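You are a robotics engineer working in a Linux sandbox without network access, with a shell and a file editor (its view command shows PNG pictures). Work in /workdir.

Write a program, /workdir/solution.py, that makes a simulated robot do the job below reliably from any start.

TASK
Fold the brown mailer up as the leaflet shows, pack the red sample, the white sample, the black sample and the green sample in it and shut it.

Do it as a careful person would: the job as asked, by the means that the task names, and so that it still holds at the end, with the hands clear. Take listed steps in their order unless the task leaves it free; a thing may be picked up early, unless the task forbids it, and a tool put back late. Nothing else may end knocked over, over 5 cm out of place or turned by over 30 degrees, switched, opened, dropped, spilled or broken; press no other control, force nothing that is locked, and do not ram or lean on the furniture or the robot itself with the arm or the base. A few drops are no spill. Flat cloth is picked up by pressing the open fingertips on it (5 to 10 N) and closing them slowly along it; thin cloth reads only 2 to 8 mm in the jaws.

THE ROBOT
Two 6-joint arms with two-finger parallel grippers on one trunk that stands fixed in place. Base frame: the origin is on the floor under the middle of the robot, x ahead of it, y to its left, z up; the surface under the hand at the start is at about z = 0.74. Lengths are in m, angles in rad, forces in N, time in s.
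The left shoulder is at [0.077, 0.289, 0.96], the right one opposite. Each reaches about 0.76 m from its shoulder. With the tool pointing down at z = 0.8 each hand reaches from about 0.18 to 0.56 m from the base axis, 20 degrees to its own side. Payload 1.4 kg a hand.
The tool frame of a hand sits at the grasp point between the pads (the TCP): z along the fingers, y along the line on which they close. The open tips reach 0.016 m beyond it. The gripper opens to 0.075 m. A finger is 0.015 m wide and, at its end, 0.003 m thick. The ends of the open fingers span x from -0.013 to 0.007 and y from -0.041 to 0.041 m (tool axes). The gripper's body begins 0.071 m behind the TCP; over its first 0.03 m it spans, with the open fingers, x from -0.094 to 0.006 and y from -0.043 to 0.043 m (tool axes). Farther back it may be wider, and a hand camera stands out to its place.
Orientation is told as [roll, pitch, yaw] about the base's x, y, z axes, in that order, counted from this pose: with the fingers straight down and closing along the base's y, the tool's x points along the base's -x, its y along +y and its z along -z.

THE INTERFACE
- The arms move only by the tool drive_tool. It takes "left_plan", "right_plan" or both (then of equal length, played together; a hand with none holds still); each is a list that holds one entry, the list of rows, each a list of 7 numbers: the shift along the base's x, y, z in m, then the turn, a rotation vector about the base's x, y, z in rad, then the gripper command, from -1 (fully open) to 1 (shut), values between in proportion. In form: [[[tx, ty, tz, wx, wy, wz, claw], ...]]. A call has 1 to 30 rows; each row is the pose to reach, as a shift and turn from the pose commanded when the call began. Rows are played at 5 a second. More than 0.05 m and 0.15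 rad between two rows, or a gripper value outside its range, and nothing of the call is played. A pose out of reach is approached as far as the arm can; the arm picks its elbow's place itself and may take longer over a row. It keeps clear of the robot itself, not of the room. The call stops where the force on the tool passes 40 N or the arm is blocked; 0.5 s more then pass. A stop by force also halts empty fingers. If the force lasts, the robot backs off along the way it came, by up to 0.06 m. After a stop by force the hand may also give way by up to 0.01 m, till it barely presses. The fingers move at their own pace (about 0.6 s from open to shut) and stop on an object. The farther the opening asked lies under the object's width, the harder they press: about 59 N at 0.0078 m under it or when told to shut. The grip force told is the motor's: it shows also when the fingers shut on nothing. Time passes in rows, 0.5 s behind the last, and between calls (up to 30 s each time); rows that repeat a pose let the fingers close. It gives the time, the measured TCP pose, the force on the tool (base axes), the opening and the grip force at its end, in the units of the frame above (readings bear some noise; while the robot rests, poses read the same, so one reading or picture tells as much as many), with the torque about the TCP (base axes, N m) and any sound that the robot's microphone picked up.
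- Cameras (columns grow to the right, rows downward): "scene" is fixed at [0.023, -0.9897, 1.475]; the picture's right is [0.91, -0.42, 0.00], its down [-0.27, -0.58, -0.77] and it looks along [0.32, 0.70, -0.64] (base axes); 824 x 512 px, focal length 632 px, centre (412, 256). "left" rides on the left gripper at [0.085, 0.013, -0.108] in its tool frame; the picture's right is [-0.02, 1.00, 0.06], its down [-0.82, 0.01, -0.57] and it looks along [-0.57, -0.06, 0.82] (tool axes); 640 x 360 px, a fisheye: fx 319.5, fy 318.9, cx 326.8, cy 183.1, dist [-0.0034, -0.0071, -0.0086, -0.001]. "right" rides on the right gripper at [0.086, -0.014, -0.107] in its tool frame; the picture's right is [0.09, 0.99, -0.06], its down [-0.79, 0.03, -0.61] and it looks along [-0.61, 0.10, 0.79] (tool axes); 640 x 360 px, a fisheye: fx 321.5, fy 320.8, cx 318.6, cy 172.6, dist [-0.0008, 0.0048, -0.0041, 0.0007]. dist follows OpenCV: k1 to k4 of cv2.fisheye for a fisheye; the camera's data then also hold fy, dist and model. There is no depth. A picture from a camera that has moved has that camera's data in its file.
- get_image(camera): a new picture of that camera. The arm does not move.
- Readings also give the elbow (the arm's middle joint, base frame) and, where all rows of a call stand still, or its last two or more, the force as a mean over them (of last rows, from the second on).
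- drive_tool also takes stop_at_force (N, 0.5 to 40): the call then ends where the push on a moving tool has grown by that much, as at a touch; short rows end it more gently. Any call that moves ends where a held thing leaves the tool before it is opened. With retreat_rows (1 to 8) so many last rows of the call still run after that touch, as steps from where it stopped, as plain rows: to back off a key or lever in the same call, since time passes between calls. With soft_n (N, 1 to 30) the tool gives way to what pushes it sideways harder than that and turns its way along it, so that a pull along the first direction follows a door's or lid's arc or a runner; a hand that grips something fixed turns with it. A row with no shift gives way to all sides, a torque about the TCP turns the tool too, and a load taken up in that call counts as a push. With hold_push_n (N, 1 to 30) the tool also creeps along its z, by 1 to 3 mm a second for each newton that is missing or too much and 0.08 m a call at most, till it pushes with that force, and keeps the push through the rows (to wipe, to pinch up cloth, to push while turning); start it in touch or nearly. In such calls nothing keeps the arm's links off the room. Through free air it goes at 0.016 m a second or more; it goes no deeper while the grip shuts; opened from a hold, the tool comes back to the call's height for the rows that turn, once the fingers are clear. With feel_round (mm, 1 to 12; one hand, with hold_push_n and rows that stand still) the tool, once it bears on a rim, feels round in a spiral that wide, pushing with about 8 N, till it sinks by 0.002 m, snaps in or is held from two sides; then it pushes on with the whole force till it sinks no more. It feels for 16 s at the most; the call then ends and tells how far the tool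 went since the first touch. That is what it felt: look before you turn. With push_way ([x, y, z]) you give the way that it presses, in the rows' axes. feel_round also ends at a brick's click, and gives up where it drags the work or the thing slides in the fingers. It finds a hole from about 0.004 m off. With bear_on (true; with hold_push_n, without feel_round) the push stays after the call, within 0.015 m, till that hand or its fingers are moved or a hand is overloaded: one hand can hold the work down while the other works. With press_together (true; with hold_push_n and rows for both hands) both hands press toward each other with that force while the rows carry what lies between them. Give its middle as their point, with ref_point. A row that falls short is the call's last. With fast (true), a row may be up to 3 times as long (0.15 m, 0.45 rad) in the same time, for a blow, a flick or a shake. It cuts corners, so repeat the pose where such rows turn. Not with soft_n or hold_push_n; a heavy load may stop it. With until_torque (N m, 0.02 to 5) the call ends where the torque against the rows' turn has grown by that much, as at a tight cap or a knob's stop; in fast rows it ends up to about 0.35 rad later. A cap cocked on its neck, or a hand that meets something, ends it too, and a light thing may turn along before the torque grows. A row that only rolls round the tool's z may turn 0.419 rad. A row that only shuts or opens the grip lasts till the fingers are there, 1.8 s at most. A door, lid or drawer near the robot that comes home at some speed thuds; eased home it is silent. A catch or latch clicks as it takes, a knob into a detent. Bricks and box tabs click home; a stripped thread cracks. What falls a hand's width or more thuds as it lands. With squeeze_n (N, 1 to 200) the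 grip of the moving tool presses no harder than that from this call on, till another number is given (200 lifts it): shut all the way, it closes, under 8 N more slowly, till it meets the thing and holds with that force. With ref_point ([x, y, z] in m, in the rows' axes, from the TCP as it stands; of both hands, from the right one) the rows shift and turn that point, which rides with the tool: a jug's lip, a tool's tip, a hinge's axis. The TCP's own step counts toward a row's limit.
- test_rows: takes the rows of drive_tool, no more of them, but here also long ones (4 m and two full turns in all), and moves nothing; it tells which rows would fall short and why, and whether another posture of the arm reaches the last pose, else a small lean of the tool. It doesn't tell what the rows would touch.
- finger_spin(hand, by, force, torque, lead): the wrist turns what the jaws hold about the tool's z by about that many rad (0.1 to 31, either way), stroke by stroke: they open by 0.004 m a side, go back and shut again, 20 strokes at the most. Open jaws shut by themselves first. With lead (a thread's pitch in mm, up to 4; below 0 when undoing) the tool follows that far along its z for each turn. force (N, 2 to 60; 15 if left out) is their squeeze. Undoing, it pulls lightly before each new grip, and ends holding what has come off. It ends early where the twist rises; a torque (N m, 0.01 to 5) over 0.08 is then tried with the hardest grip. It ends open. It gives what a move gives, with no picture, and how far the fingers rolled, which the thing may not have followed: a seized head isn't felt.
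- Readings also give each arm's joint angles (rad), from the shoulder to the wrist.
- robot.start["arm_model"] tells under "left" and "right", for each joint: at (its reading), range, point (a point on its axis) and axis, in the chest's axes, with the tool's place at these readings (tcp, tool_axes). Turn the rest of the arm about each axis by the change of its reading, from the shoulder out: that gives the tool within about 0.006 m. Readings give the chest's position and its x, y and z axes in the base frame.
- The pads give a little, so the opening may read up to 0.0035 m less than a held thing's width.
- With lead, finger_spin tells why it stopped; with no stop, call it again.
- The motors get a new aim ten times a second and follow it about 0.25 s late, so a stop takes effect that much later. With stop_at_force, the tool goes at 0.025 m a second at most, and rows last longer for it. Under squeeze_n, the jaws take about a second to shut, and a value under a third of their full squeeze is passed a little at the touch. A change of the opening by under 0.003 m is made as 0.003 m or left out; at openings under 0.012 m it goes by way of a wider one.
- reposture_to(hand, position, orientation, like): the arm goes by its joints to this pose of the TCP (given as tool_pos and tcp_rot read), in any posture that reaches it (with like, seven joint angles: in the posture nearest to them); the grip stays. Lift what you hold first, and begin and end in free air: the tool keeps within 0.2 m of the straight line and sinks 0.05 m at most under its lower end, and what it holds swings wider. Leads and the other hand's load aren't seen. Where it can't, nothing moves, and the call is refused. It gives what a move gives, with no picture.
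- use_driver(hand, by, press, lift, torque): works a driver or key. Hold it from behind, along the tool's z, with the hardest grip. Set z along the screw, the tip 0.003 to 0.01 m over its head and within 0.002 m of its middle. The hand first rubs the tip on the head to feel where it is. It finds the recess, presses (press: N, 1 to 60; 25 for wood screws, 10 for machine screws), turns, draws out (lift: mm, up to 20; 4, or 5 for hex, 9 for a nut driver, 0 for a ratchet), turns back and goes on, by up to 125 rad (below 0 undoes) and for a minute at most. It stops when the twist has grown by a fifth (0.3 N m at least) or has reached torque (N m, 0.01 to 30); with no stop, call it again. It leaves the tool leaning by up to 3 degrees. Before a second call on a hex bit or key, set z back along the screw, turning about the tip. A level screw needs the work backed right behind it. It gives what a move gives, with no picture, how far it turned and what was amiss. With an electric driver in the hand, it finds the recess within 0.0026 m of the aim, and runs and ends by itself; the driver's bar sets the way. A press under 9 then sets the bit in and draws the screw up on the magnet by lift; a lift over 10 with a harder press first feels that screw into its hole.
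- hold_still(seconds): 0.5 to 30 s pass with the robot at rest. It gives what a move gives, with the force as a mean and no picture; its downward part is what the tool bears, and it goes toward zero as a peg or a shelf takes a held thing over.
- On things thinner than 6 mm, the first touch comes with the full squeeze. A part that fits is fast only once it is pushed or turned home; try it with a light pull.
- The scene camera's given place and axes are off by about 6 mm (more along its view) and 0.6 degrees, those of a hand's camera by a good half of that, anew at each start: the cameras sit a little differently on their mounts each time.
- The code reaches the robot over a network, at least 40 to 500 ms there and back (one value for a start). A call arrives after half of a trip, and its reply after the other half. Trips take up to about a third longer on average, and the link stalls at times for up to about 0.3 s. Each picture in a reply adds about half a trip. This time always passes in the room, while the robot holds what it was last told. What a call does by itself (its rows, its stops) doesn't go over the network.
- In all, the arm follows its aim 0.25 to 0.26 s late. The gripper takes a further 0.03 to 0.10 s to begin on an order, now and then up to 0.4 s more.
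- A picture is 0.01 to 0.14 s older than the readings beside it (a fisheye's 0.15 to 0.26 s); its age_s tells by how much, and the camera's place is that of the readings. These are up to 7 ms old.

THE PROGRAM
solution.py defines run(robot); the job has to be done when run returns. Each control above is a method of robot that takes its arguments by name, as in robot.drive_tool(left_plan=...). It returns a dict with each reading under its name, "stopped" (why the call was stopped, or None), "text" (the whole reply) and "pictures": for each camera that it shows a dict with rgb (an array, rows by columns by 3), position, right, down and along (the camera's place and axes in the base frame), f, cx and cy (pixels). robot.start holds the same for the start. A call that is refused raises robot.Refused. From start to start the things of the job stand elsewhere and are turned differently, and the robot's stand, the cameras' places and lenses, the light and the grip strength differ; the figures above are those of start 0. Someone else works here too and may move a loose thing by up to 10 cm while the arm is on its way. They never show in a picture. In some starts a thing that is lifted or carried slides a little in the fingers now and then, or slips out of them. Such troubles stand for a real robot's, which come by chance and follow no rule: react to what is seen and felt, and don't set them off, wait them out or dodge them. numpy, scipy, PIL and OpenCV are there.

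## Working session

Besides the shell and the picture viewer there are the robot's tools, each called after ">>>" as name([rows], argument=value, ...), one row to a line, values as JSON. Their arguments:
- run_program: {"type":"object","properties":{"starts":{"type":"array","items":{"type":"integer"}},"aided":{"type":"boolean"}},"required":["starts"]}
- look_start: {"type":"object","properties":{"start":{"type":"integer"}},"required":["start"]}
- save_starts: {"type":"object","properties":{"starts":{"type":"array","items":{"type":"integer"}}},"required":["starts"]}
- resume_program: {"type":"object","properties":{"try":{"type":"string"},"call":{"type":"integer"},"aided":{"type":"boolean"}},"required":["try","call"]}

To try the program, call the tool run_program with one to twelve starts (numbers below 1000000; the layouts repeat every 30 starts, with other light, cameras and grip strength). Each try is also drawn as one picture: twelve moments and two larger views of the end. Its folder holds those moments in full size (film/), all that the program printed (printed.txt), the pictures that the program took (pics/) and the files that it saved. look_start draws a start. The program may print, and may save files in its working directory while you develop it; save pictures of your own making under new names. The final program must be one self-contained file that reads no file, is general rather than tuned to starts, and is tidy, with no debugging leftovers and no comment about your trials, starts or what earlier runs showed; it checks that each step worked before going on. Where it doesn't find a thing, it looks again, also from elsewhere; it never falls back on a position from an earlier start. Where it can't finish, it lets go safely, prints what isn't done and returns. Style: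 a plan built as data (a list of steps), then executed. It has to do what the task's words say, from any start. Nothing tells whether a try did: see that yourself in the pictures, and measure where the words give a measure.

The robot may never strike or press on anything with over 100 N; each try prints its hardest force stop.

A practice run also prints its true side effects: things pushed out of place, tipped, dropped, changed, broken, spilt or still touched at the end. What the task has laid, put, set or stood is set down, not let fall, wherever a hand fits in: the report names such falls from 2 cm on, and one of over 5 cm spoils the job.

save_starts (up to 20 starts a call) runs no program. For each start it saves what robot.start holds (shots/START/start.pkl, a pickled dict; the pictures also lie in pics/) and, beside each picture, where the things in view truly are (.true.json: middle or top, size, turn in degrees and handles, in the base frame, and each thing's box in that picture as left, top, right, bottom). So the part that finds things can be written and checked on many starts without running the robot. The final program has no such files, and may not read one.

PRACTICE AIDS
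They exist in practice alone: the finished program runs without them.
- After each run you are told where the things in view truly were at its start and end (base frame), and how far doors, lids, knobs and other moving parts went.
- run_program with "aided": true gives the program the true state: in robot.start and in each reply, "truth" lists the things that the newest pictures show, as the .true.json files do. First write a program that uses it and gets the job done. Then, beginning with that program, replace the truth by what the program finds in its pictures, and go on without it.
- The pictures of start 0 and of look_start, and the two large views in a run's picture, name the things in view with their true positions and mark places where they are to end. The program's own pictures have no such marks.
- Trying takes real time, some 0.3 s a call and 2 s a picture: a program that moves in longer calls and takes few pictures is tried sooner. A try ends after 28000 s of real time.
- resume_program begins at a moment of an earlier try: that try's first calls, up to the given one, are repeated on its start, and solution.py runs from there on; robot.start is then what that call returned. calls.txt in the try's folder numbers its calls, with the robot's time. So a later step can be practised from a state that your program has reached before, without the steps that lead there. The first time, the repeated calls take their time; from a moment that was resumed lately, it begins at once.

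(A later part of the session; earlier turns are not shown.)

View /workdir/tmp/a.png

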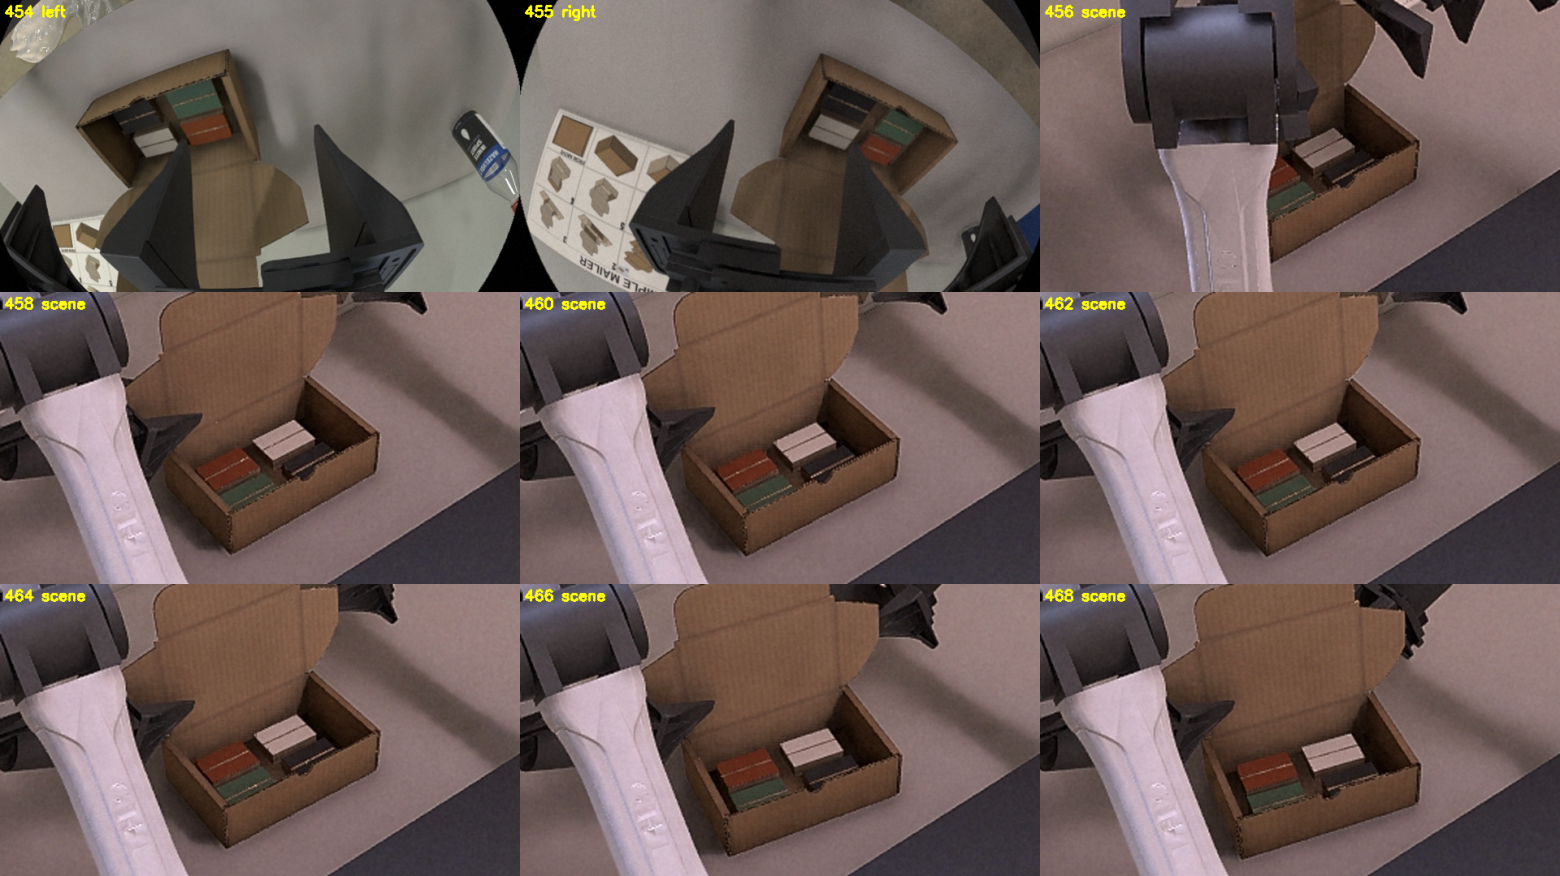

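```bash
cd /workdir && wc -l src/*.py && cat src/00_head.py src/10_arm.py src/20_mailer.py
```

```text
  100 src/00_head.py
   85 src/10_arm.py
   72 src/20_mailer.py
  271 src/30_eyes.py
  124 src/35_table.py
  152 src/40_hands.py
  125 src/50_job.py
  157 src/55_carry.py
  113 src/57_slide.py
  196 src/60_fold.py
  107 src/70_lid.py
   39 src/80_plan.py
 1541 total
"""Fold a flat mailer into a box, pack four samples in it and shut it.

The job is the list of steps that make_plan() returns, at the end of this file.
Lengths are in mm, angles in degrees, forces in N and torques in N mm; a pose is a 4 x 4 matrix.
The mailer's frame has its origin in the middle of the floor panel, x toward the lid and z up.
Moves on the mailer are written for the left hand and mirrored for the right one.
"""
import re
from collections import namedtuple
from contextlib import suppress
from functools import lru_cache, partial

import cv2
import numpy as np
from numpy.linalg import inv, norm, solve
from scipy import ndimage
from scipy.linalg import block_diag
from scipy.spatial import cKDTree

# ---------------------------------------------------------------- geometry


def cos(angle):
    return np.cos(np.radians(angle))


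def sin(angle):
    return np.sin(np.radians(angle))


def atan(y, x):
    return np.degrees(np.arctan2(y, x))


def wrap(angle, period=360):
    return (angle + period / 2) % period - period / 2


def ramp(values, zero, one):
    return np.clip((values - zero) / (one - zero), 0, 1)


def shift(x=0, y=0, z=0):
    pose = np.eye(4)
    pose[:3, 3] = x, y, z
    return pose


def turn(x=0, y=0, z=0):
    """The pose that turns by this rotation vector."""
    pose = np.eye(4)
    pose[:3, :3] = cv2.Rodrigues(np.radians([x, y, z]))[0]
    return pose


def turn_of(pose):
    return np.degrees(cv2.Rodrigues(pose[:3, :3].copy())[0].ravel())


def nudge(six):
    return shift(*six[:3]) @ turn(*six[3:])


def change(first, second):
    """The shift and the turn, in the outer axes, that lead from one pose to another."""
    return np.r_[second[:3, 3] - first[:3, 3], turn_of(second @ inv(first))]


def between(first, second, share):
    step = change(first, second) * share
    pose = turn(*step[3:]) @ first
    pose[:3, 3] = first[:3, 3] + step[:3]
    return pose


def carry(pose, points):
    return np.asarray(points) @ pose[:3, :3].T + pose[:3, 3]


def lay_out(spots, points):
    """The points of a thing for each of many spots (x, y, yaw) on the table."""
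    x, y, yaw = np.atleast_2d(spots).T[:, :, None]
    u, v, w = np.moveaxis(np.asarray(points, float), -1, 0)
    return np.stack([x + cos(yaw) * u - sin(yaw) * v, y + sin(yaw) * u + cos(yaw) * v, 0 * x + w], -1)


def grid(*axes):
    return np.stack(np.meshgrid(*axes, indexing="ij"), -1).reshape(-1, len(axes)).astype(float)


def climb(score, spots, step, rounds):
    """The spot with the highest score, sought ever more finely round the best of the given ones."""
    around = grid(*[(-1, 0, 1)] * 3) * step
    for finer in 0.6 ** np.arange(rounds + 1):
        scores = np.concatenate([score(part) for part in np.array_split(spots, 1 + len(spots) // 2000)])
        best = spots[np.argsort(-scores)[:max(3, int(24 * finer))]]
        spots = (best[:, None] + around * finer).reshape(-1, 3)
    return best[0], scores.max()


# ---------------------------------------------------------------- the arms

SIDE = {"left": 1, "right": -1}
OTHER = {"left": "right", "right": "left"}
DOWN = np.diag([-1.0, 1, -1, 1])
UPPER_ARM, FOREARM, ELBOW_BEND, WRIST = 264, 252.2, 13.76, 74
WRIST_TO_TOOL = shift(44, 0, 166.7)
JOINT_RANGE = np.array([(-143, 143), (-88, 118), (2, 175), (-88, 88), (-88, 88), (-118, 118)]).T
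JOINT_MIDDLE = np.array([0, 40, 86, 40, 0, 0])
JOINT_STIFFNESS = np.radians([80e3, 80e3, 80e3, 10e3, 10e3, 10e3])
JOINT_LAG = np.array([0.27, 0.27, 0.27, 0.3, 0.25, 0.3])
WIDEST = 75
TIP = (2, 0, 16)


def arm_base(hand):
    return shift(60, 300 * SIDE[hand], 960)


def links(hand, joints):
    """The poses of the six joints and of the tool."""
    poses = [arm_base(hand) @ turn(z=joints[0])]
    for link in (shift(x=20) @ turn(y=joints[1]),
                 shift(z=UPPER_ARM) @ turn(y=joints[2] - ELBOW_BEND),
                 shift(z=FOREARM) @ turn(y=joints[3] + ELBOW_BEND),
                 shift(z=WRIST) @ turn(x=joints[4]),
                 turn(z=joints[5]),
                 WRIST_TO_TOOL):
        poses.append(poses[-1] @ link)
    return poses


def joints_for(hand, pose):
    """The joint angles for a pose of the tool, and about how many degrees they have to spare."""
    wrist = inv(arm_base(hand)) @ pose @ inv(WRIST_TO_TOOL)
    swing = atan(wrist[1, 3], wrist[0, 3])
    wrist = turn(z=-swing) @ wrist
    pitch = atan(wrist[0, 2], wrist[2, 2]) % 360
    out, up = wrist[0, 3] - 20 - WRIST * sin(pitch), wrist[2, 3] - WRIST * cos(pitch)
    bend = (out ** 2 + up ** 2 - UPPER_ARM ** 2 - FOREARM ** 2) / (2 * UPPER_ARM * FOREARM)
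    bend = np.degrees(np.arccos(np.clip(bend, -1, 1)))
    shoulder = atan(out, up) - atan(FOREARM * sin(bend), UPPER_ARM + FOREARM * cos(bend))
    elbow = bend + ELBOW_BEND
    joints = np.array([swing, shoulder, elbow, pitch - shoulder - elbow,
                       atan(-wrist[1, 2], norm(wrist[1, :2])), atan(wrist[1, 0], wrist[1, 1])])
    stretch = (UPPER_ARM + FOREARM - np.hypot(out, up)) / 2
    return joints, min(*(joints - JOINT_RANGE[0]), *(JOINT_RANGE[1] - joints), stretch)


def joint_torques(hand, joints, wrench):
    *poses, tool = links(hand, joints)
    return np.array([pose[:3, axis] @ (np.cross(tool[:3, 3] - pose[:3, 3], wrench[:3]) + wrench[3:])
                     for pose, axis in zip(poses, (2, 1, 1, 1, 0, 2))])


@lru_cache(None)
def hand_balls(gap):
    """Balls (x, y, z, radius) that cover a hand, in its tool frame; the last two are the camera."""
    balls = []
    for z in range(12, -70, -9):
        half = 1.5 + 0.1 * (16 - z)
        back = np.interp(z, (-50, -47, -39, -22, 0, 16), (-93, -75, -55, -33, -13, -2))
        for x in np.linspace(3, back + 4, int(-back / 10) + 2):
            balls += [(x, side * (gap / 2 + half), z, np.hypot(half, 5)) for side in (1, -1)]
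    balls += [(x, y, -78, 13) for x in np.linspace(-86, -2, 6) for y in np.linspace(-40, 40, 5)]
    balls += [(-44, 0, z, 31) for z in (-110, -130, -150, -175)]
    return np.array(balls + [(10, 0, -123, 16), (40, 0, -123, 16), (87, -9, -117, 27), (87, 9, -117, 27)])


def before_trunk(balls):
    """About how far the balls keep out of the room that the robot guards before its trunk."""
    x, _, z, radius = balls.T
    return np.maximum(x - radius - 176, 2 * (z - radius - 865)).min()


def arm_balls(hand, pose, gap):
    """Balls that cover a hand and its arm."""
    _, shoulder, elbow, wrist, knuckle = links(hand, joints_for(hand, pose)[0])[:5]
    balls = hand_balls(round(gap)).copy()
    balls[:, :3] = carry(pose, balls[:, :3])
    bones = ((shoulder, elbow, 9), (elbow, wrist, 9), (wrist, knuckle, 3), (knuckle, knuckle @ shift(x=-65), 3))
    arm = [(*point, 40) for a, b, count in bones for point in np.linspace(a[:3, 3], b[:3, 3], count)]
    return np.r_[arm, balls]


# ---------------------------------------------------------------- the mailer and the samples

CARD = 3
SAMPLE = np.array([62, 42, 18])
COLOURS = ("red", "white", "black", "green")
Panel = namedtuple("Panel", "parent hinge outward corners")


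def cut_blank():
    """The panels of the flat blank. Each hangs on its parent by a crease through the point hinge."""
    def whole(half):
        return half + [(x, -y) for x, y in reversed(half)]

    panels = {
        "floor": Panel(None, None, None, whole([(-64, 103.2), (64, 103.2)])),
        "front": Panel("floor", (-64, 0), (-1, 0), whole([(-126.4, 100), (-64, 100)])),
        "back": Panel("floor", (64, 0), (1, 0), whole([(64, 100), (127.2, 100)])),
        "lid": Panel("back", (127.2, 0), (1, 0), whole([(127.2, 92), (251.5, 92)])),
        "flap": Panel("lid", (251.5, 0), (1, 0), whole([(251.5, 88), (293, 87), (303, 83), (308, 72)])),
    }
    for hand, side in SIDE.items():
        for name, parent, corners in (
                ("front ear", "front", [(-124.5, 100), (-121.5, 133), (-110, 159.7), (-67, 159.7), (-66, 100)]),
                ("back ear", "back", [(66, 100), (67, 159.7), (110, 159.7), (121.5, 133), (124.5, 100)]),
                ("outer", "floor", [(-64.5, 103.2), (-64.5, 166.2), (64.5, 166.2), (64.5, 103.2)]),
                ("top", f"{hand} outer", [(-60.5, 166.2), (-60.5, 173.1), (60.5, 173.1), (60.5, 166.2)]),
                ("inner", f"{hand} top", [(-60.5, 173.1), (-58.5, 233.2), (-45, 233.2), (-45, 236.1), (-22, 236.1),
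                                          (-22, 233.2), (22, 233.2), (22, 236.1), (45, 236.1), (45, 233.2),
                                          (58.5, 233.2), (60.5, 173.1)]),
                ("wing", "lid", [(129, 92), (131, 103), (138.5, 114), (148, 124), (163, 135), (182, 145.7),
                                 (226.5, 145.7), (244, 92)])):
            panels[f"{hand} {name}"] = Panel(parent, (0, side * corners[0][1]), (0, side),
                                             [(x, side * y) for x, y in corners])
    return panels


def trace(corners):
    """Points all round a panel, the way its edge runs at each, and their distance from a corner."""
    rows = []
    for a, b in zip(np.array(corners), np.roll(corners, -1, 0)):
        length = norm(b - a)
        for along in np.linspace(0, length, int(length / 5) + 1, endpoint=False):
            rows.append([*(a + (b - a) * along / length), 0, *((b - a) / length), 0, min(along, length - along)])
    rows = np.array(rows)
    return rows[:, :3], rows[:, 3:6], rows[:, 6]


PANELS = cut_blank()
EDGES = {name: trace(panel.corners) for name, panel in PANELS.items()}


def panel_poses(folds):
    """Where the folds (panel: angle at its crease) take each panel from its place in the flat blank."""
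    poses = {"floor": np.eye(4)}
    for name, (parent, hinge, outward, _) in PANELS.items():
        if parent:
            angle = folds.get(name, 0)
            bend = turn(outward[1] * angle, -outward[0] * angle)
            poses[name] = poses[parent] @ shift(*hinge) @ bend @ shift(-hinge[0], -hinge[1])
    return poses


def card_points(folds, pitch):
    """Points spread evenly over the card."""
    flat = grid(np.arange(-120, 310, pitch), np.r_[-np.arange(pitch, 234, pitch), np.arange(0, 234, pitch)], [0])
    points = []
    for name, pose in panel_poses(folds).items():
        outline = np.float32(PANELS[name].corners)
        points.append(carry(pose, flat[[cv2.pointPolygonTest(outline, (x, y), False) > 0 for x, y, _ in flat]]))
    return np.vstack(points)
```

```bash
cd /workdir && cat src/40_hands.py src/50_job.py
```

```text
# ---------------------------------------------------------------- moving the hands

Aim = namedtuple("Aim", "pose gap wrench")


class Trouble(Exception):
    """A step has not gone as it should."""


def need(condition, otherwise):
    if not condition:
        raise Trouble(otherwise)


def tilt(inward=0, forward=0, spin=0):
    """An attitude of the hand, counted from fingers down; the fingers then point inward and forward."""
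    return turn(y=-forward) @ turn(x=-inward) @ turn(z=spin)


def aim(place, attitude=np.eye(4), gap=0, point=TIP, force=(0, 0, 0), torque=(0, 0, 0), contact=None):
    """The hand with this point of it at the place, exerting a force there (or at contact) and a torque."""
    pose = shift(*place) @ attitude @ DOWN @ shift(*np.negative(point))
    lever = pose[:3, :3] @ (contact or point)
    return Aim(pose, gap, np.r_[force, np.cross(lever, force) + torque])


def placed(frame, goal, side=1):
    """An aim, given in this frame and mirrored if side is -1, in the room."""
    mirror = np.diag([1, side, 1, 1])
    axes = (frame @ mirror)[:3, :3]
    return Aim(frame @ mirror @ goal.pose @ mirror, goal.gap, np.r_[axes @ goal.wrench[:3], side * axes @ goal.wrench[3:]])


def blend(first, second, share):
    return Aim(between(first.pose, second.pose, share), *(a + (b - a) * share for a, b in zip(first[1:], second[1:])))


def strides(first, second, longest, widest):
    step = change(first, second)
    return max(norm(step[:3]) / longest, norm(step[3:]) / widest)


class Hands:
    """Moves the tools to their true aims. The joints are springs, so a force is made by aiming beyond."""

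    def __init__(self, robot, eyes):
        self.robot, self.eyes, self.reading = robot, eyes, robot.start
        self.sent, self.aims, self.drift, self.heard = {}, {}, {}, ""
        for hand in SIDE:
            self.start_afresh(hand, self.gap(hand))

    def gap(self, hand):
        return 1000 * self.reading[f"{hand}_opening"]

    def joints(self, hand):
        roll, pitch, yaw = np.degrees(self.reading[f"{hand}_tcp_rot"])
        place = np.multiply(self.reading[f"{hand}_tool_pos"], 1000)
        return joints_for(hand, shift(*place) @ turn(z=yaw) @ turn(y=pitch) @ turn(x=roll) @ DOWN)[0]

    def pose(self, hand):
        return self.eyes.tool(hand, self.joints(hand))

    def shortfall(self, hand):
        return carry(self.aims[hand].pose, TIP) - carry(self.pose(hand), TIP)

    def start_afresh(self, hand, gap):
        """Command the pose that the hand has, so that the pose from which the next rows count is known."""
        with suppress(self.robot.Refused):
            self.robot.reposture_to(hand=hand, position=list(self.reading[f"{hand}_tool_pos"]),
                                    orientation=list(self.reading[f"{hand}_tcp_rot"]),
                                    like=list(self.reading[f"{hand}_joint angles"]))
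        self.sent[hand] = links(hand, self.joints(hand))[-1]
        self.aims[hand] = Aim(self.pose(hand), gap, np.zeros(6))
        self.drift[hand] = self.joints(hand), np.zeros(6)

    def view(self, camera):
        picture = self.robot.get_image(camera=camera)["pictures"][camera]
        return View(camera, picture, {hand: self.joints(hand) for hand in SIDE}, {hand: self.gap(hand) for hand in SIDE})

    def swing(self, hand, goal, start=None):
        """The way to an aim on which all joints turn evenly."""
        start = start or self.aims[hand]
        first, last = (self.eyes.joints(hand, end.pose)[0] for end in (start, goal))
        count = int(strides(start.pose, goal.pose, 80, 13) + abs(last - first)[5] / 60) + 1
        return [blend(start, goal, share)._replace(pose=self.eyes.tool(hand, first + (last - first) * share))
                for share in np.arange(1, count) / count] + [goal]

    def move(self, paths, speed=150, wait=0, **options):
        """Lead each hand along its list of aims, in step with the other, then wait for so many seconds."""
        rows = [{hand: self.aims[hand] for hand in paths}]
        for index in range(max(map(len, paths.values()))):
            legs = {hand: (rows[-1][hand], path[min(index, len(path) - 1)]) for hand, path in paths.items()}
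            count = int(np.ceil(max(max(strides(a.pose, b.pose, speed / 5, 7.5), abs(b.gap - a.gap) / 25,
                                        norm(b.wrench[:3] - a.wrench[:3]) / 6, 1) for a, b in legs.values()) - 1e-6))
            rows += [{hand: blend(*leg, (row + 1) / count) for hand, leg in legs.items()} for row in range(count)]
        rows = rows[1:] + rows[-1:] * round(5 * wait)
        self.heard = ""
        while rows:
            rows = self.play(rows, options)

    def command(self, hand, goal):
        """The pose to ask for: beyond the aim by what the friction and the wanted force take up."""
        joints = self.eyes.joints(hand, goal.pose)[0]
        before, way = self.drift[hand]
        way = np.clip(way + 2 * (joints - before), -1, 1)
        self.drift[hand] = joints, way
        joints = joints + way * JOINT_LAG + joint_torques(hand, joints, goal.wrench) / JOINT_STIFFNESS
        pose = links(hand, np.clip(joints, *JOINT_RANGE))[-1]
        return shift(x=max(0, -before_trunk(arm_balls(hand, pose, goal.gap)))) @ pose

    def play(self, rows, options):
        """Send the rows, and return those that are left if the robot breaks off."""
        orders, last = [], self.sent
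        for index, row in enumerate(rows):
            poses = {hand: self.command(hand, goal) for hand, goal in row.items()}
            count = 1 + int(max(strides(last[hand], poses[hand], 49, 8.4) for hand in row))
            orders += [(index, {hand: between(last[hand], poses[hand], (part + 1) / count) for hand in row})
                       for part in range(count)]
            last = poses
        for first in range(0, len(orders), 30):
            batch = orders[first:first + 30]
            plans = {f"{hand}_plan": [[self.order(hand, poses[hand], rows[index][hand].gap) for index, poses in batch]]
                     for hand in rows[0]}
            self.reading = self.robot.drive_tool(**plans, **options)
            text, stopped = self.reading["text"], self.reading["stopped"]
            self.heard += "".join(re.findall(r"heard:.*", text))
            if stopped or "out of reach" in text:
                number = re.search(r"row (\d+)", stopped or text)
                index = batch[min(int(number[1]), len(batch)) - 1 if number else 0][0]
                return self.take_up(rows[index:], stopped)
            self.sent.update(batch[-1][1])
            self.aims.update(rows[batch[-1][0]])
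        return []

    def take_up(self, rows, stopped):
        """The rows to go on with after a finger has lost touch, or after a jolt while pressing."""
        holding = {hand: goal for hand, goal in self.aims.items() if hand not in rows[0]}
        for hand, goal in {**(holding if stopped else {}), **rows[0]}.items():
            self.start_afresh(hand, goal.gap)
        need(stopped, "a pose was out of reach")
        rows = [{**holding, **row} for row in rows]
        if "left the tool" not in stopped:
            hand = "left" if "left hand" in stopped else "right"
            need("force" in stopped and norm(rows[0][hand].wrench[:3]) > 3, stopped)
            rows = [{**row, hand: row[hand]._replace(wrench=0.75 * row[hand].wrench)} for row in rows]
        return [{**self.aims, **holding}] * 2 + rows

    def order(self, hand, pose, gap):
        step = change(self.sent[hand], pose)
        return np.r_[step[:3] / 1000, np.radians(step[3:]), np.clip(1 - 2 * gap / WIDEST, -1, 1)].tolist()


# ---------------------------------------------------------------- the job and what is known about it

CAMERAS = ("left", "right", "scene")
HOME = aim((260, 270, 930), gap=WIDEST)
LOOKOUT = aim((-70, 125, 170), tilt(0, 8, -10), WIDEST)
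SURVEY = [aim(place, tilt(*attitude), WIDEST) for place, attitude in (
    ((250, 300, 970), (0, 0, 0)), ((260, 100, 970), (0, 0, 0)), ((400, 170, 950), (0, 0, 60)),
    ((350, 150, 880), (40, 0, 85)), ((330, 100, 860), (25, 0, 0)), ((380, 200, 940), (0, 0, -80)))]
SEARCH = [HOME, aim((400, 260, 920), tilt(0, 10, 30), WIDEST), aim((330, 200, 930), tilt(0, 15, -40), WIDEST)]
CLOSE_UPS = [aim(place, tilt(*attitude), WIDEST) for place, attitude in (
    ((-20, 160, 70), (45, 5, 0)), ((20, 130, 110), (55, 0, 88)), ((-70, 130, 60), (0, 0, 0)),
    ((0, 130, 50), (-10, 27, 0)), ((-10, 170, 130), (25, 5, -75)))]
ANYWHERE = grid(np.arange(170, 760, 14), np.arange(-640, 641, 14), np.arange(0, 180, 45))


class Job:
    def __init__(self, robot):
        self.eyes = Eyes()
        self.hands = Hands(robot, self.eyes)
        self.folds = dict.fromkeys(PANELS, 0)
        self.samples, self.packed = {}, {}
        self.table = self.route = self.berth = None

    def go(self, hand, path, other=None, **options):
        """Lead a hand along aims in the mailer's frame, and the other hand along other if that is given."""
        paths = {hand: path, OTHER[hand]: other}
        self.hands.move({hand: [placed(self.eyes.mailer(), goal, SIDE[hand]) for goal in path]
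                         for hand, path in paths.items() if path}, **options)

    def visit(self, goal, frame=None, hands=SIDE):
        """Swing the hands through free air to an aim in a frame, the mailer's unless one is given."""
        frame = self.eyes.mailer() if frame is None else frame
        pressing = {hand: self.hands.aims[hand] for hand in hands if self.hands.aims[hand].wrench.any()}
        if pressing:
            self.hands.move({hand: [Aim(shift(z=rise) @ goal.pose, goal.gap, np.zeros(6)) for rise in (0, 5, 15, 60)]
                             for hand, goal in pressing.items()})
        self.hands.move({hand: self.hands.swing(hand, placed(frame, goal, SIDE[hand])) for hand in hands}, 220, 0.2)

    def look(self, cameras=CAMERAS):
        views = [self.hands.view(camera) for camera in cameras]
        self.eyes.develop(views)
        return views

    def locate(self, views, panels=PANELS):
        """Bring the mailer's place up to date by the outline of these panels."""
        before = self.eyes.spot
        share = self.eyes.fit(views, self.folds, panels)
        if share < 0.55:
            first = self.eyes.spot
            for view in views:
                view.slack = np.zeros(6)
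            self.eyes.develop(views)
            around = before + grid(np.arange(-120, 121, 20), np.arange(-120, 121, 20), np.arange(-40, 41, 10))
            self.eyes.state[Eyes.SPOT] = self.eyes.seek(views, self.folds, around, (10, 10, 5))[0]
            again = self.eyes.fit(views, self.folds, panels, (30, 20, 12, 8, 5, 3, 3))
            if again < max(share, 0.3):
                self.eyes.state[Eyes.SPOT] = first if share > 0.3 else before
            need(max(share, again) > 0.3, "the mailer was not seen")

    def gauge(self, views, name, low, high, step=4):
        self.folds[name] = self.eyes.gauge(views, self.folds, name, range(low, high + 1, step))
        return self.folds[name]

    def spy(self, views, colour, spots):
        """Note where a sample lies on the table, if the views show it near one of the spots."""
        spot, match = find_sample(views, colour, self.eyes.table, spots, (6, 6, 18))
        self.samples.pop(colour, None)
        if match > (0.28 if colour == "white" else 0.12):
            self.samples[colour] = spot
        return colour in self.samples

    def let_go(self):
        """Stop pressing, open, draw the fingers out and go to the lookout, as far as each of that can be done."""
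        paths = {}
        for hand, goal in self.hands.aims.items():
            slack = Aim(self.hands.pose(hand), goal.gap, np.zeros(6))
            loose = slack._replace(gap=max(goal.gap, min(self.hands.gap(hand) + 20, WIDEST)))
            back = loose._replace(pose=loose.pose @ shift(z=-45))
            rise = self.eyes.table + 130 - back.pose[2, 3]
            paths[hand] = [slack] + [loose] * 3 + [back, back._replace(pose=shift(z=max(rise, 0)) @ back.pose)]
        with suppress(Trouble):
            self.hands.move(paths, 100, squeeze_n=200)
        for hand in SIDE:
            with suppress(Trouble):
                self.visit(LOOKOUT, hands=[hand])


# ---------------------------------------------------------------- finding things


def survey(job):
    """Find the flat blank and the samples, learn the arms' errors and map the table."""
    eyes, views = job.eyes, []
    for goal in SURVEY:
        job.visit(goal, np.eye(4))
        views += [job.hands.view(camera) for camera in (SIDE if views else CAMERAS)]
    eyes.fit_mounts(views)
    eyes.develop(views)
    places = np.arange(220, 620, 30), np.arange(-300, 301, 30)
    guesses = [eyes.seek(views, {}, grid(*places, np.arange(yaw, yaw + 60, 15)), (15, 15, 7))
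               for yaw in range(-150, 180, 60)]
    for spot, _ in sorted(guesses, key=lambda guess: -guess[1]):
        eyes.state[Eyes.SPOT] = *spot[:2], wrap(spot[2])
        if eyes.fit(views, {}, spans=(40, 30, 20, 12, 8, 5, 3, 3), learn=True) > 0.6:
            break
    else:
        raise Trouble("the flat mailer was not seen")
    for colour in COLOURS:
        job.spy(views, colour, ANYWHERE)
    take_stock(job)
    job.table = Table(views, eyes.mailer(), list(job.samples.values()))


def take_stock(job):
    """Look all over the table, from one place after another, for the samples whose place is not known."""
    views = []
    missing = [colour for colour in COLOURS if colour not in {**job.samples, **job.packed}]
    for goal in SEARCH:
        if missing:
            job.visit(goal, np.eye(4))
            views += job.look()
            missing = [colour for colour in missing if not job.spy(views, colour, ANYWHERE)]
    need(not missing, f"the {' and the '.join(missing)} sample cannot be seen")
```

```bash
cd /workdir && cat src/60_fold.py src/70_lid.py src/80_plan.py
```

```text
# ---------------------------------------------------------------- folding the box

BODY = ["floor", "front", "back"] + [f"{hand} {part}" for hand in SIDE for part in ("outer", "top")]
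EAR_AT = {"front": -90, "back": 82}


def pin(place, attitude, force):
    return [aim((*place, z), attitude, force=(0, 0, -push)) for z, push in ((80, 0), (8, 0), (2, 0), (2, force))]


def pin_blank(job, hand):
    """Hold the blank down with this hand, unless it does so already, and see where it lies."""
    if job.hands.aims[hand].wrench[2] > -20:
        job.visit(LOOKOUT, hands=[OTHER[hand]])
        job.go(hand, pin((0, 30), tilt(25), 24))
        job.locate(job.look([OTHER[hand], "scene"]), lying_flat(job))


def lying_flat(job):
    return [name for name, pose in panel_poses(job.folds).items() if np.allclose(pose, np.eye(4))]


def round_crease(x, y, z, angle, radius, inward, push=0, down=0, rise=0, lean=0, gap=0, point=(2, -3, 16)):
    """A fingertip on a circle about a crease that runs along x, pushing toward the crease."""
    return aim((x, y + radius * cos(angle), z + radius * sin(angle) + rise), tilt(inward, lean), gap, point,
               (0, -push * cos(angle), -down - push * sin(angle)))


def pry(at, length, inward, follow, top, rise):
    """Push on a flat panel's cut edge, and lift it by friction while the finger tips along with it."""
    path = [at(0, length + 7, inward, rise=height) for height in (60, 25, 10, 3)]
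    path += [at(0, length + 6, inward, down=2)] * 2 + [at(0, length, inward, 6, 2.5)] * 3
    path += [at(0, length, inward, 6, 1), at(2, length, inward, 6)]
    return path + [at(angle, length, inward - follow * angle, 6, rise=rise * min(1, angle / 30))
                   for angle in np.linspace(7, top, 6)]


def fold_ear(job, hand, end):
    """Pry an ear off the table, slide under it and fold it right over, so that it springs back to upright."""
    pin_blank(job, OTHER[hand])
    x = EAR_AT[end]
    edge = partial(round_crease, x, 100, -CARD / 2, lean=4 * (end == "back"))

    def under(angle, radius=44, down=0, point=(2, -3, 16)):
        return round_crease(x, 100, 0, angle, radius, np.interp(angle, (30, 110), (45, 0)), 0, down, 0, x / 8, 0, point)

    job.go(hand, pry(edge, 60, 5, 0.5, 50, 0) + [edge(50, 73, -20), edge(25, 76, 20), under(7, 74, point=(2, 3, 16))])
    job.go(hand, [under(5, 66), under(6, 58), under(8, 50), under(17, 47), *map(under, (35, 60, 85, 110, 135, 155, 166)),
                  under(172, down=3.5), *[under(174, down=6)] * 3, *map(under, (160, 135, 110)), under(100, 80)])
    job.folds[f"{hand} {end} ear"] = 88


def ear_stands(job, hand, end):
    job.visit(LOOKOUT, hands=[hand])
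    return job.gauge(job.look([hand, "scene"]), f"{hand} {end} ear", 0, 104, 8) > 60


def curl_side(job, hand):
    """Bend the end of a side up a little, so that a finger can get under it later."""
    pin_blank(job, OTHER[hand])
    edge = partial(round_crease, -30, 168, -CARD / 2, gap=WIDEST, point=(2, WIDEST / 2, 16))
    job.go(hand, pry(edge, 66, 6, 0.6, 62, 8), wait=1)
    job.go(hand, [edge(62, 80, -31, rise=8), edge(40, 96, 0, rise=40)])
    job.folds[f"{hand} top"] = 8


def side_curls(job, hand):
    job.visit(LOOKOUT, hands=[hand])
    return job.gauge(job.look([hand, "scene"]), f"{hand} top", 0, 30, 2) > 8


def on_ear(end, wall, lean, gap=0, rise=0, ear=88, down=0, torque=0):
    """The fingers on an upright ear of the front or back wall, by which they turn that wall."""
    way, reach, height = (1, 42, 39) if end == "back" else (-1, 28, 42)
    bend = turn(y=-way * wall) @ turn(x=ear - 90)
    return aim(carry(shift(64 * way, 100) @ bend, (reach * way, 0, height)), bend @ tilt(0, lean), gap, (0, 0, 4 + rise),
               (0, 0, -down), (0, -way * torque, 0))


# The wall's angle at the grip, the hand's lean against the wall, the angle to bend to, seconds there, the angle it keeps.
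STROKES = {"front": [(0, 10, 40, 2, 18), (18, 38, 68, 2, 35), (35, 60, 89, 8, 51)],
           "back": [(0, 4, 52, 2, 21), (21, -18, 74, 2, 33)]}


def lift_wall(job, end, start, lean, top, seconds):
    at = partial(on_ear, end, lean=lean)
    ear = 76 if end == "back" else 72
    job.go("right", [on_ear(end, start, lean + 7 * (end == "back"), 30, 45), at(start, gap=30)] + [at(start)] * 3)
    need(0.7 < job.hands.gap("right") < 6, f"the {end} ear is not in the fingers")
    job.go("right", [at(start + (top - start) * share, ear=88 + (ear - 88) * min(1, 1.5 * share), down=3, torque=220)
                     for share in np.linspace(0.1, 1, 5)], wait=seconds)


def crease_walls(job):
    """Bend the front and back walls up by their right ears, a stroke at a time, till they keep a slant."""
    job.visit(LOOKOUT, hands=["left"])
    job.go("left", pin((-12, 8), tilt(22, 24), 15), [aim((-90, 120, 110), gap=30)])
    for end, strokes in STROKES.items():
        for start, lean, top, seconds, kept in strokes:
            if job.folds[end] < kept - 8:
                lift_wall(job, end, start, lean, top, seconds)
                at = partial(on_ear, end, kept, lean)
                job.go("right", [on_ear(end, (top + kept) / 2, lean, ear=82), at(), at(30), at(30),
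                                 on_ear(end, kept, lean + 3, 30, 30)])
                job.folds[end] = kept


def on_ears(wall, rise=0, push=0, down=0, both=False):
    """The slanting edge of one open finger on the front ear; once that is upright, the other is on the back ear."""
    place = carry(shift(-64, 100, rise) @ turn(y=wall), (-55, 0, 42))
    return aim(place, tilt(42, 0, 90), 37, (-16, 22, -3.3), (push, 0, -down), contact=(-16, 0 if both else 22, -3.3))


def stand_walls(job):
    """Stand both walls up, and leave the left hand holding them by their ears."""
    crease_walls(job)
    lift_wall(job, "back", 33, -30, 87, 0)
    back = partial(on_ear, "back", 87, -30)
    job.go("right", [back(ear=76, down=12, torque=220)])
    job.go("left", [aim((-12, 8, 2), tilt(22, 24)), aim((-12, 8, 100), tilt(22, 24)), aim((-40, 100, 120), tilt(30, 0, 45), 37)])
    for push in (3, 4, 5):
        job.go("left", [on_ears(55, 35), on_ears(50, 12), on_ears(50, 4)])
        job.go("left", [on_ears(50), on_ears(51, 0, push / 2, 4), on_ears(53, 0, push, 8), on_ears(62, 0, push - 1, 8),
                        on_ears(75, 0, push - 2, 8), on_ears(88, 0, 0, 8), on_ears(90, 0, 0, 18, both=True)], wait=0.2)
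        if norm(job.hands.shortfall("left")[:2]) < 14:
            break
        job.go("left", [on_ears(80), on_ears(70, 35)])
    else:
        raise Trouble("the front wall does not come up")
    job.go("right", [back(ear=80), back(ear=95), back(ear=92), back(30, ear=92), back(30, ear=92), back(30, 50, ear=92),
                     aim((-8, 200, 100), tilt(20, 30))])
    job.folds.update(front=90, back=90)


def astride(gap, z, y=99.7, down=0):
    return aim((-8, y, z), tilt(0, 27), gap, force=(0, 0, -down))


def roll_side(job, hand):
    """Raise a side, roll it over the ears, pinch it flat and press its tabs home."""
    def pushing(y, z, inward, lean, gap=0, force=(0, 0, 0)):
        return aim((-8, y, z), tilt(inward) @ tilt(0, lean), gap, (2, -gap / 2 - 2, 15), force)

    def raising(angle, radius, *rest):
        return pushing(103 + radius * cos(angle) + 2 * sin(angle), radius * sin(angle) - 2 * cos(angle), *rest)

    def rolling(angle, radius, gap, push=2):
        return pushing(98 + radius * cos(angle) + 2 * sin(angle), 65 + radius * sin(angle) - 2 * cos(angle), 0, 27, gap,
                       (0, -push * sin(angle), push * cos(angle)))

    def on_top(rise, down=0):
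        return aim((-10, 98, 66 + rise), tilt(38, 0, 90), 58, (-16, 0, -3.3), (0, 0, -down))

    path = [pushing(y, z, 45, 10) for y, z in ((255, 60), (250, 18), (248, 10), (244, 7), (232, 7), (220, 8))]
    path += [raising(*row) for row in ((10, 108, 45, 10), (25, 100, 45, 15), (45, 98, 40, 25), (65, 98, 25, 27, 20),
                                       (80, 102, 15, 27, 45), (92, 106, 8, 27, 70))]
    job.go(hand, path + [rolling(115, 42, 75), rolling(140, 42, 75), rolling(160, 42, 75), rolling(180, 44, 72)])
    job.go(hand, [rolling(200, 46, 65), rolling(220, 48, 52), rolling(235, 52, 42, 0),
                  astride(36, 12, 88, 3), astride(34, 8, 90, 3)], wait=0.4)
    job.go(hand, [astride(0, 9)], wait=1)
    job.go(hand, [astride(0, 9)] * 4 + [astride(0, 9, down=18), astride(0, 4, down=25)], wait=0.8, squeeze_n=10)
    job.go(hand, [astride(0, 4, down=2), astride(30, 4, 97), astride(30, 4, 97), astride(30, 85, 97),
                  on_top(25), on_top(5), on_top(0), on_top(0, 24)], wait=0.8, squeeze_n=200)
    job.folds.update({f"{hand} {part}": 90 for part in ("outer", "top", "inner", "front ear", "back ear")})


def build_box(job):
    stand_walls(job)
    roll_side(job, "right")
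    job.go("left", [on_ears(90), on_ears(90, 30), aim((-20, 200, 120), tilt(30, 10, 45))])
    roll_side(job, "left")


def box_stands(job):
    job.visit(LOOKOUT)
    views = job.look()
    job.locate(views, BODY)
    return all(job.gauge(views, name, 10, 90, 8) > 80 for name in ("front", "back", "left outer", "right outer"))


def berth_box(job):
    """Take the box by a side and slide it to where both hands reach its lid."""
    for _ in range(4):
        start = job.eyes.spot
        if all(abs(start - job.berth) < (5, 10, 2.5)):
            return
        hand = "left" if start[1] + job.berth[1] > 0 else "right"
        job.go(hand, [astride(40, 100), astride(40, 32), astride(0, 32)], wait=0.8, squeeze_n=SQUEEZE)
        job.eyes.state[Eyes.SPOT] = job.berth
        job.go(hand, [astride(0, 33)], speed=60, wait=0.2)
        job.go(hand, [astride(40, 32)] * 3 + [astride(40, 100)], squeeze_n=200)
        job.visit(LOOKOUT)
        job.locate(job.look(), BODY)
    raise Trouble("the box does not follow the hand")


# ---------------------------------------------------------------- shutting the lid

LID_HINGE, LID = shift(64, 0, 63.2), 124.3


def at_lid(before, y, up, inward, gap, forward=0, front_finger=False, force=(0, 0, 0), torque=0):
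    """The hand coming from the side at the upright lid, its jaws closing across the lid."""
    return aim(carry(LID_HINGE, (-before, y, up)), tilt(inward, forward, 90), gap,
               (2, front_finger * (gap / 2 + 1.5), 15), force, (0, torque, 0))


def on_lid(gap=0, y=72, down=0, torque=0):
    return at_lid(0, y, 55, 65, gap, force=(0, 0, -down), torque=torque)


def on_flap(angle, gap=0, reach=28, y=52, down=0, torque=0):
    return at_lid(reach * sin(angle), y, LID + reach * cos(angle), 55, gap, angle, force=(0, 0, -down),
                  torque=down * reach * sin(angle) - torque)


def behind_wing(angle, radius, gap, off=3, push=0):
    return at_lid(radius * sin(angle) - off * cos(angle), 92 + radius * cos(angle) + off * sin(angle), 68, 65, gap,
                  front_finger=True, force=(-push * cos(angle), -push * sin(angle), 0))


def fold_wing(job, hand):
    """Push a wing round and pinch it against the lid for a moment, so that it springs back to square."""
    at = behind_wing
    job.go(hand, [at(0, 85, 75, 18), at(0, 44, 75, 18)])
    job.go(hand, [at(0, 44, 75)] + [at(angle, 44, 75, push=2.5) for angle in (10, 30, 50)], speed=60)
    job.go(hand, [at(70, 44, 70, push=3), at(90, 44, 60, push=3), at(105, 42, 50, push=3), at(120, 42, 40, push=1.5),
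                  at(135, 42, 33), at(150, 40, 23)], speed=60)
    job.go(hand, [at(180, 35, 0, 1.5)], wait=0.6)
    pinched = job.hands.gap(hand)
    job.go(hand, [at(150, 40, 26), at(120, 42, 46), at(95, 42, 60), at(60, 60, 75)])
    need(3.5 < pinched < 14, f"the {hand} wing was not folded over")
    job.folds[f"{hand} wing"] = 92


def crease_lid(job):
    job.go("left", [at_lid(0, 190, 100, 58, 60), on_lid(60, 160), on_lid(60)],
           [at_lid(0, 200, 110, 58, 75), behind_wing(0, 95, 75, 18)], wait=0.2)
    job.go("left", [on_lid()], wait=0.6)
    job.go("left", [on_lid(down=6)])
    fold_wing(job, "right")
    job.go("right", [at_lid(10, 170, 120, 60, 60), on_flap(0, 60, 35, 130), on_flap(0, 60), on_flap(0, 60), on_flap(0)], wait=0.6)
    job.go("right", [on_flap(angle, torque=200) for angle in (15, 35, 55, 75, 84)], [on_lid(down=6, torque=200)], wait=3)
    job.go("right", [on_flap(65, torque=100), on_flap(44)], [on_lid(down=6)])
    job.folds["flap"] = 44
    job.go("right", [on_flap(44, down=6)], [on_lid(), on_lid(40), on_lid(40), on_lid(40, 170)])
    fold_wing(job, "left")
    job.go("right", [on_flap(44), on_flap(44, 50), on_flap(44, 50), on_flap(44, 50, 40, 130), at_lid(60, 190, 130, 55, 60)],
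           [at_lid(60, 190, 100, 58, 75)])


def lid_creased(job):
    job.visit(LOOKOUT)
    views = job.look()
    job.locate(views, BODY)
    job.gauge(views, "lid", -20, 40, 2)
    job.gauge(views, "flap", 0, 90)
    return all([job.gauge(views, f"{hand} wing", 0, 120, 6) > 60 for hand in SIDE])


def on_rim(rise, out=0, down=0):
    return aim((-28, 101 + out, 64.5 + rise), tilt(55, 0, 90), 50, (-2, 0, 16), (0, 0, -down))


def tucking(lid, flap, forward, bend=0, close=0, off=2, radius=37):
    """The front fingertip on the flap, with the force that gives the torques bend at the flap and close at the lid."""
    frame = LID_HINGE @ turn(y=-lid) @ shift(z=LID) @ turn(y=-flap)
    across = bend / radius
    along = (close - across * (radius + LID * cos(flap))) / (LID * sin(flap))
    return aim(carry(frame, (off, 0, radius)), tilt(26, forward, -90), 68, (4, -35, 16), frame[:3, :3] @ (-across, 0, along))


def pressing(lid, up, forward, push, off=2):
    """The rear fingertip on the outside of the lid."""
    frame = LID_HINGE @ turn(y=-lid)
    return aim(carry(frame, (off, 0, up)), tilt(26, forward, -90), WIDEST, (2, 38, 15.5), frame[:3, :3] @ (-push, 0, 0))


def shut_lid(job):
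    job.go("left", [on_rim(60, 50), on_rim(25, 25), on_rim(8), on_rim(3), on_rim(0), on_rim(0, down=20)])
    job.visit(aim((-20, 110, 265), tilt(20, 15, -45), 68), hands=["right"])
    flap = job.folds["flap"]
    job.go("right", [tucking(0, flap, 8, off=30), tucking(0, flap, 8, off=12)])
    job.go("right", [tucking(0, flap, 8), tucking(3, 70, 8, 100, 60), tucking(6, 95, 6, 180, 100), tucking(10, 110, 4, 200, 120)],
           speed=50, squeeze_n=10)
    job.go("right", [tucking(22, 111, 2, 200, 170), tucking(34, 112, 2, 200, 190), tucking(46, 112, 8, 200, 200),
                     tucking(58, 112, 18, 180, 200), tucking(70, 112, 28, 180, 220)], speed=50)
    job.go("right", [tucking(73, 106, 14, 100, 300)], speed=50)
    job.go("right", [pressing(78, 56, 4, 4), pressing(84, 58, -2, 5)], speed=50)
    job.go("right", [pressing(90, 58, -4, 6), pressing(90, 58, -4, 14)], [on_rim(0), on_rim(20, 30)], speed=50, wait=8)
    job.go("right", [pressing(90, 58, -4, 0), pressing(90, 58, 0, 0, 80), aim((-20, 110, 190), tilt(20, 8, -70), WIDEST)],
           [on_rim(60, 60)], squeeze_n=200)
    job.folds.update(lid=90, flap=90)


def lid_is_shut(job):
    job.visit(LOOKOUT)
    views = job.look()
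    job.gauge(views, "lid", 0, 90, 5)
    job.locate(views, BODY)
    return job.gauge(views, "lid", 0, 92, 2) > 85


# ---------------------------------------------------------------- the plan

Step = namedtuple("Step", "name act check arguments", defaults=[None, ()])
TRIES = 3


def make_plan():
    plan = [Step("find the mailer and the samples", survey),
            Step("move samples out of the way", make_room),
            Step("slide the mailer between the hands", slide_blank),
            Step("look at the mailer closely", calibrate)]
    for hand in SIDE:
        plan += [Step(f"fold the {hand} {end} ear", fold_ear, ear_stands, (hand, end)) for end in EAR_AT]
        plan += [Step(f"curl the {hand} side", curl_side, side_curls, (hand,))]
    plan += [Step("build the box", build_box, box_stands), Step("set the box straight", berth_box)]
    plan += [Step(f"pack the {colour} sample", pack, is_packed, (colour,)) for colour in COLOURS]
    return plan + [Step("fold the wings and the flap", crease_lid, lid_creased),
                   Step("shut the lid", shut_lid, lid_is_shut)]


def carry_out(job, step):
    for _ in range(TRIES):
        try:
            step.act(job, *step.arguments)
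            need(not step.check or step.check(job, *step.arguments), "it does not look done")
            return True
        except Trouble as trouble:
            print(f"{step.name}: {trouble}")
            job.let_go()
    return False


def run(robot):
    job, plan = Job(robot), make_plan()
    for index, step in enumerate(plan):
        if not carry_out(job, step):
            print("Not done:", "; ".join(step.name for step in plan[index:]))
            return
    print("The mailer is folded, packed and shut.")
```

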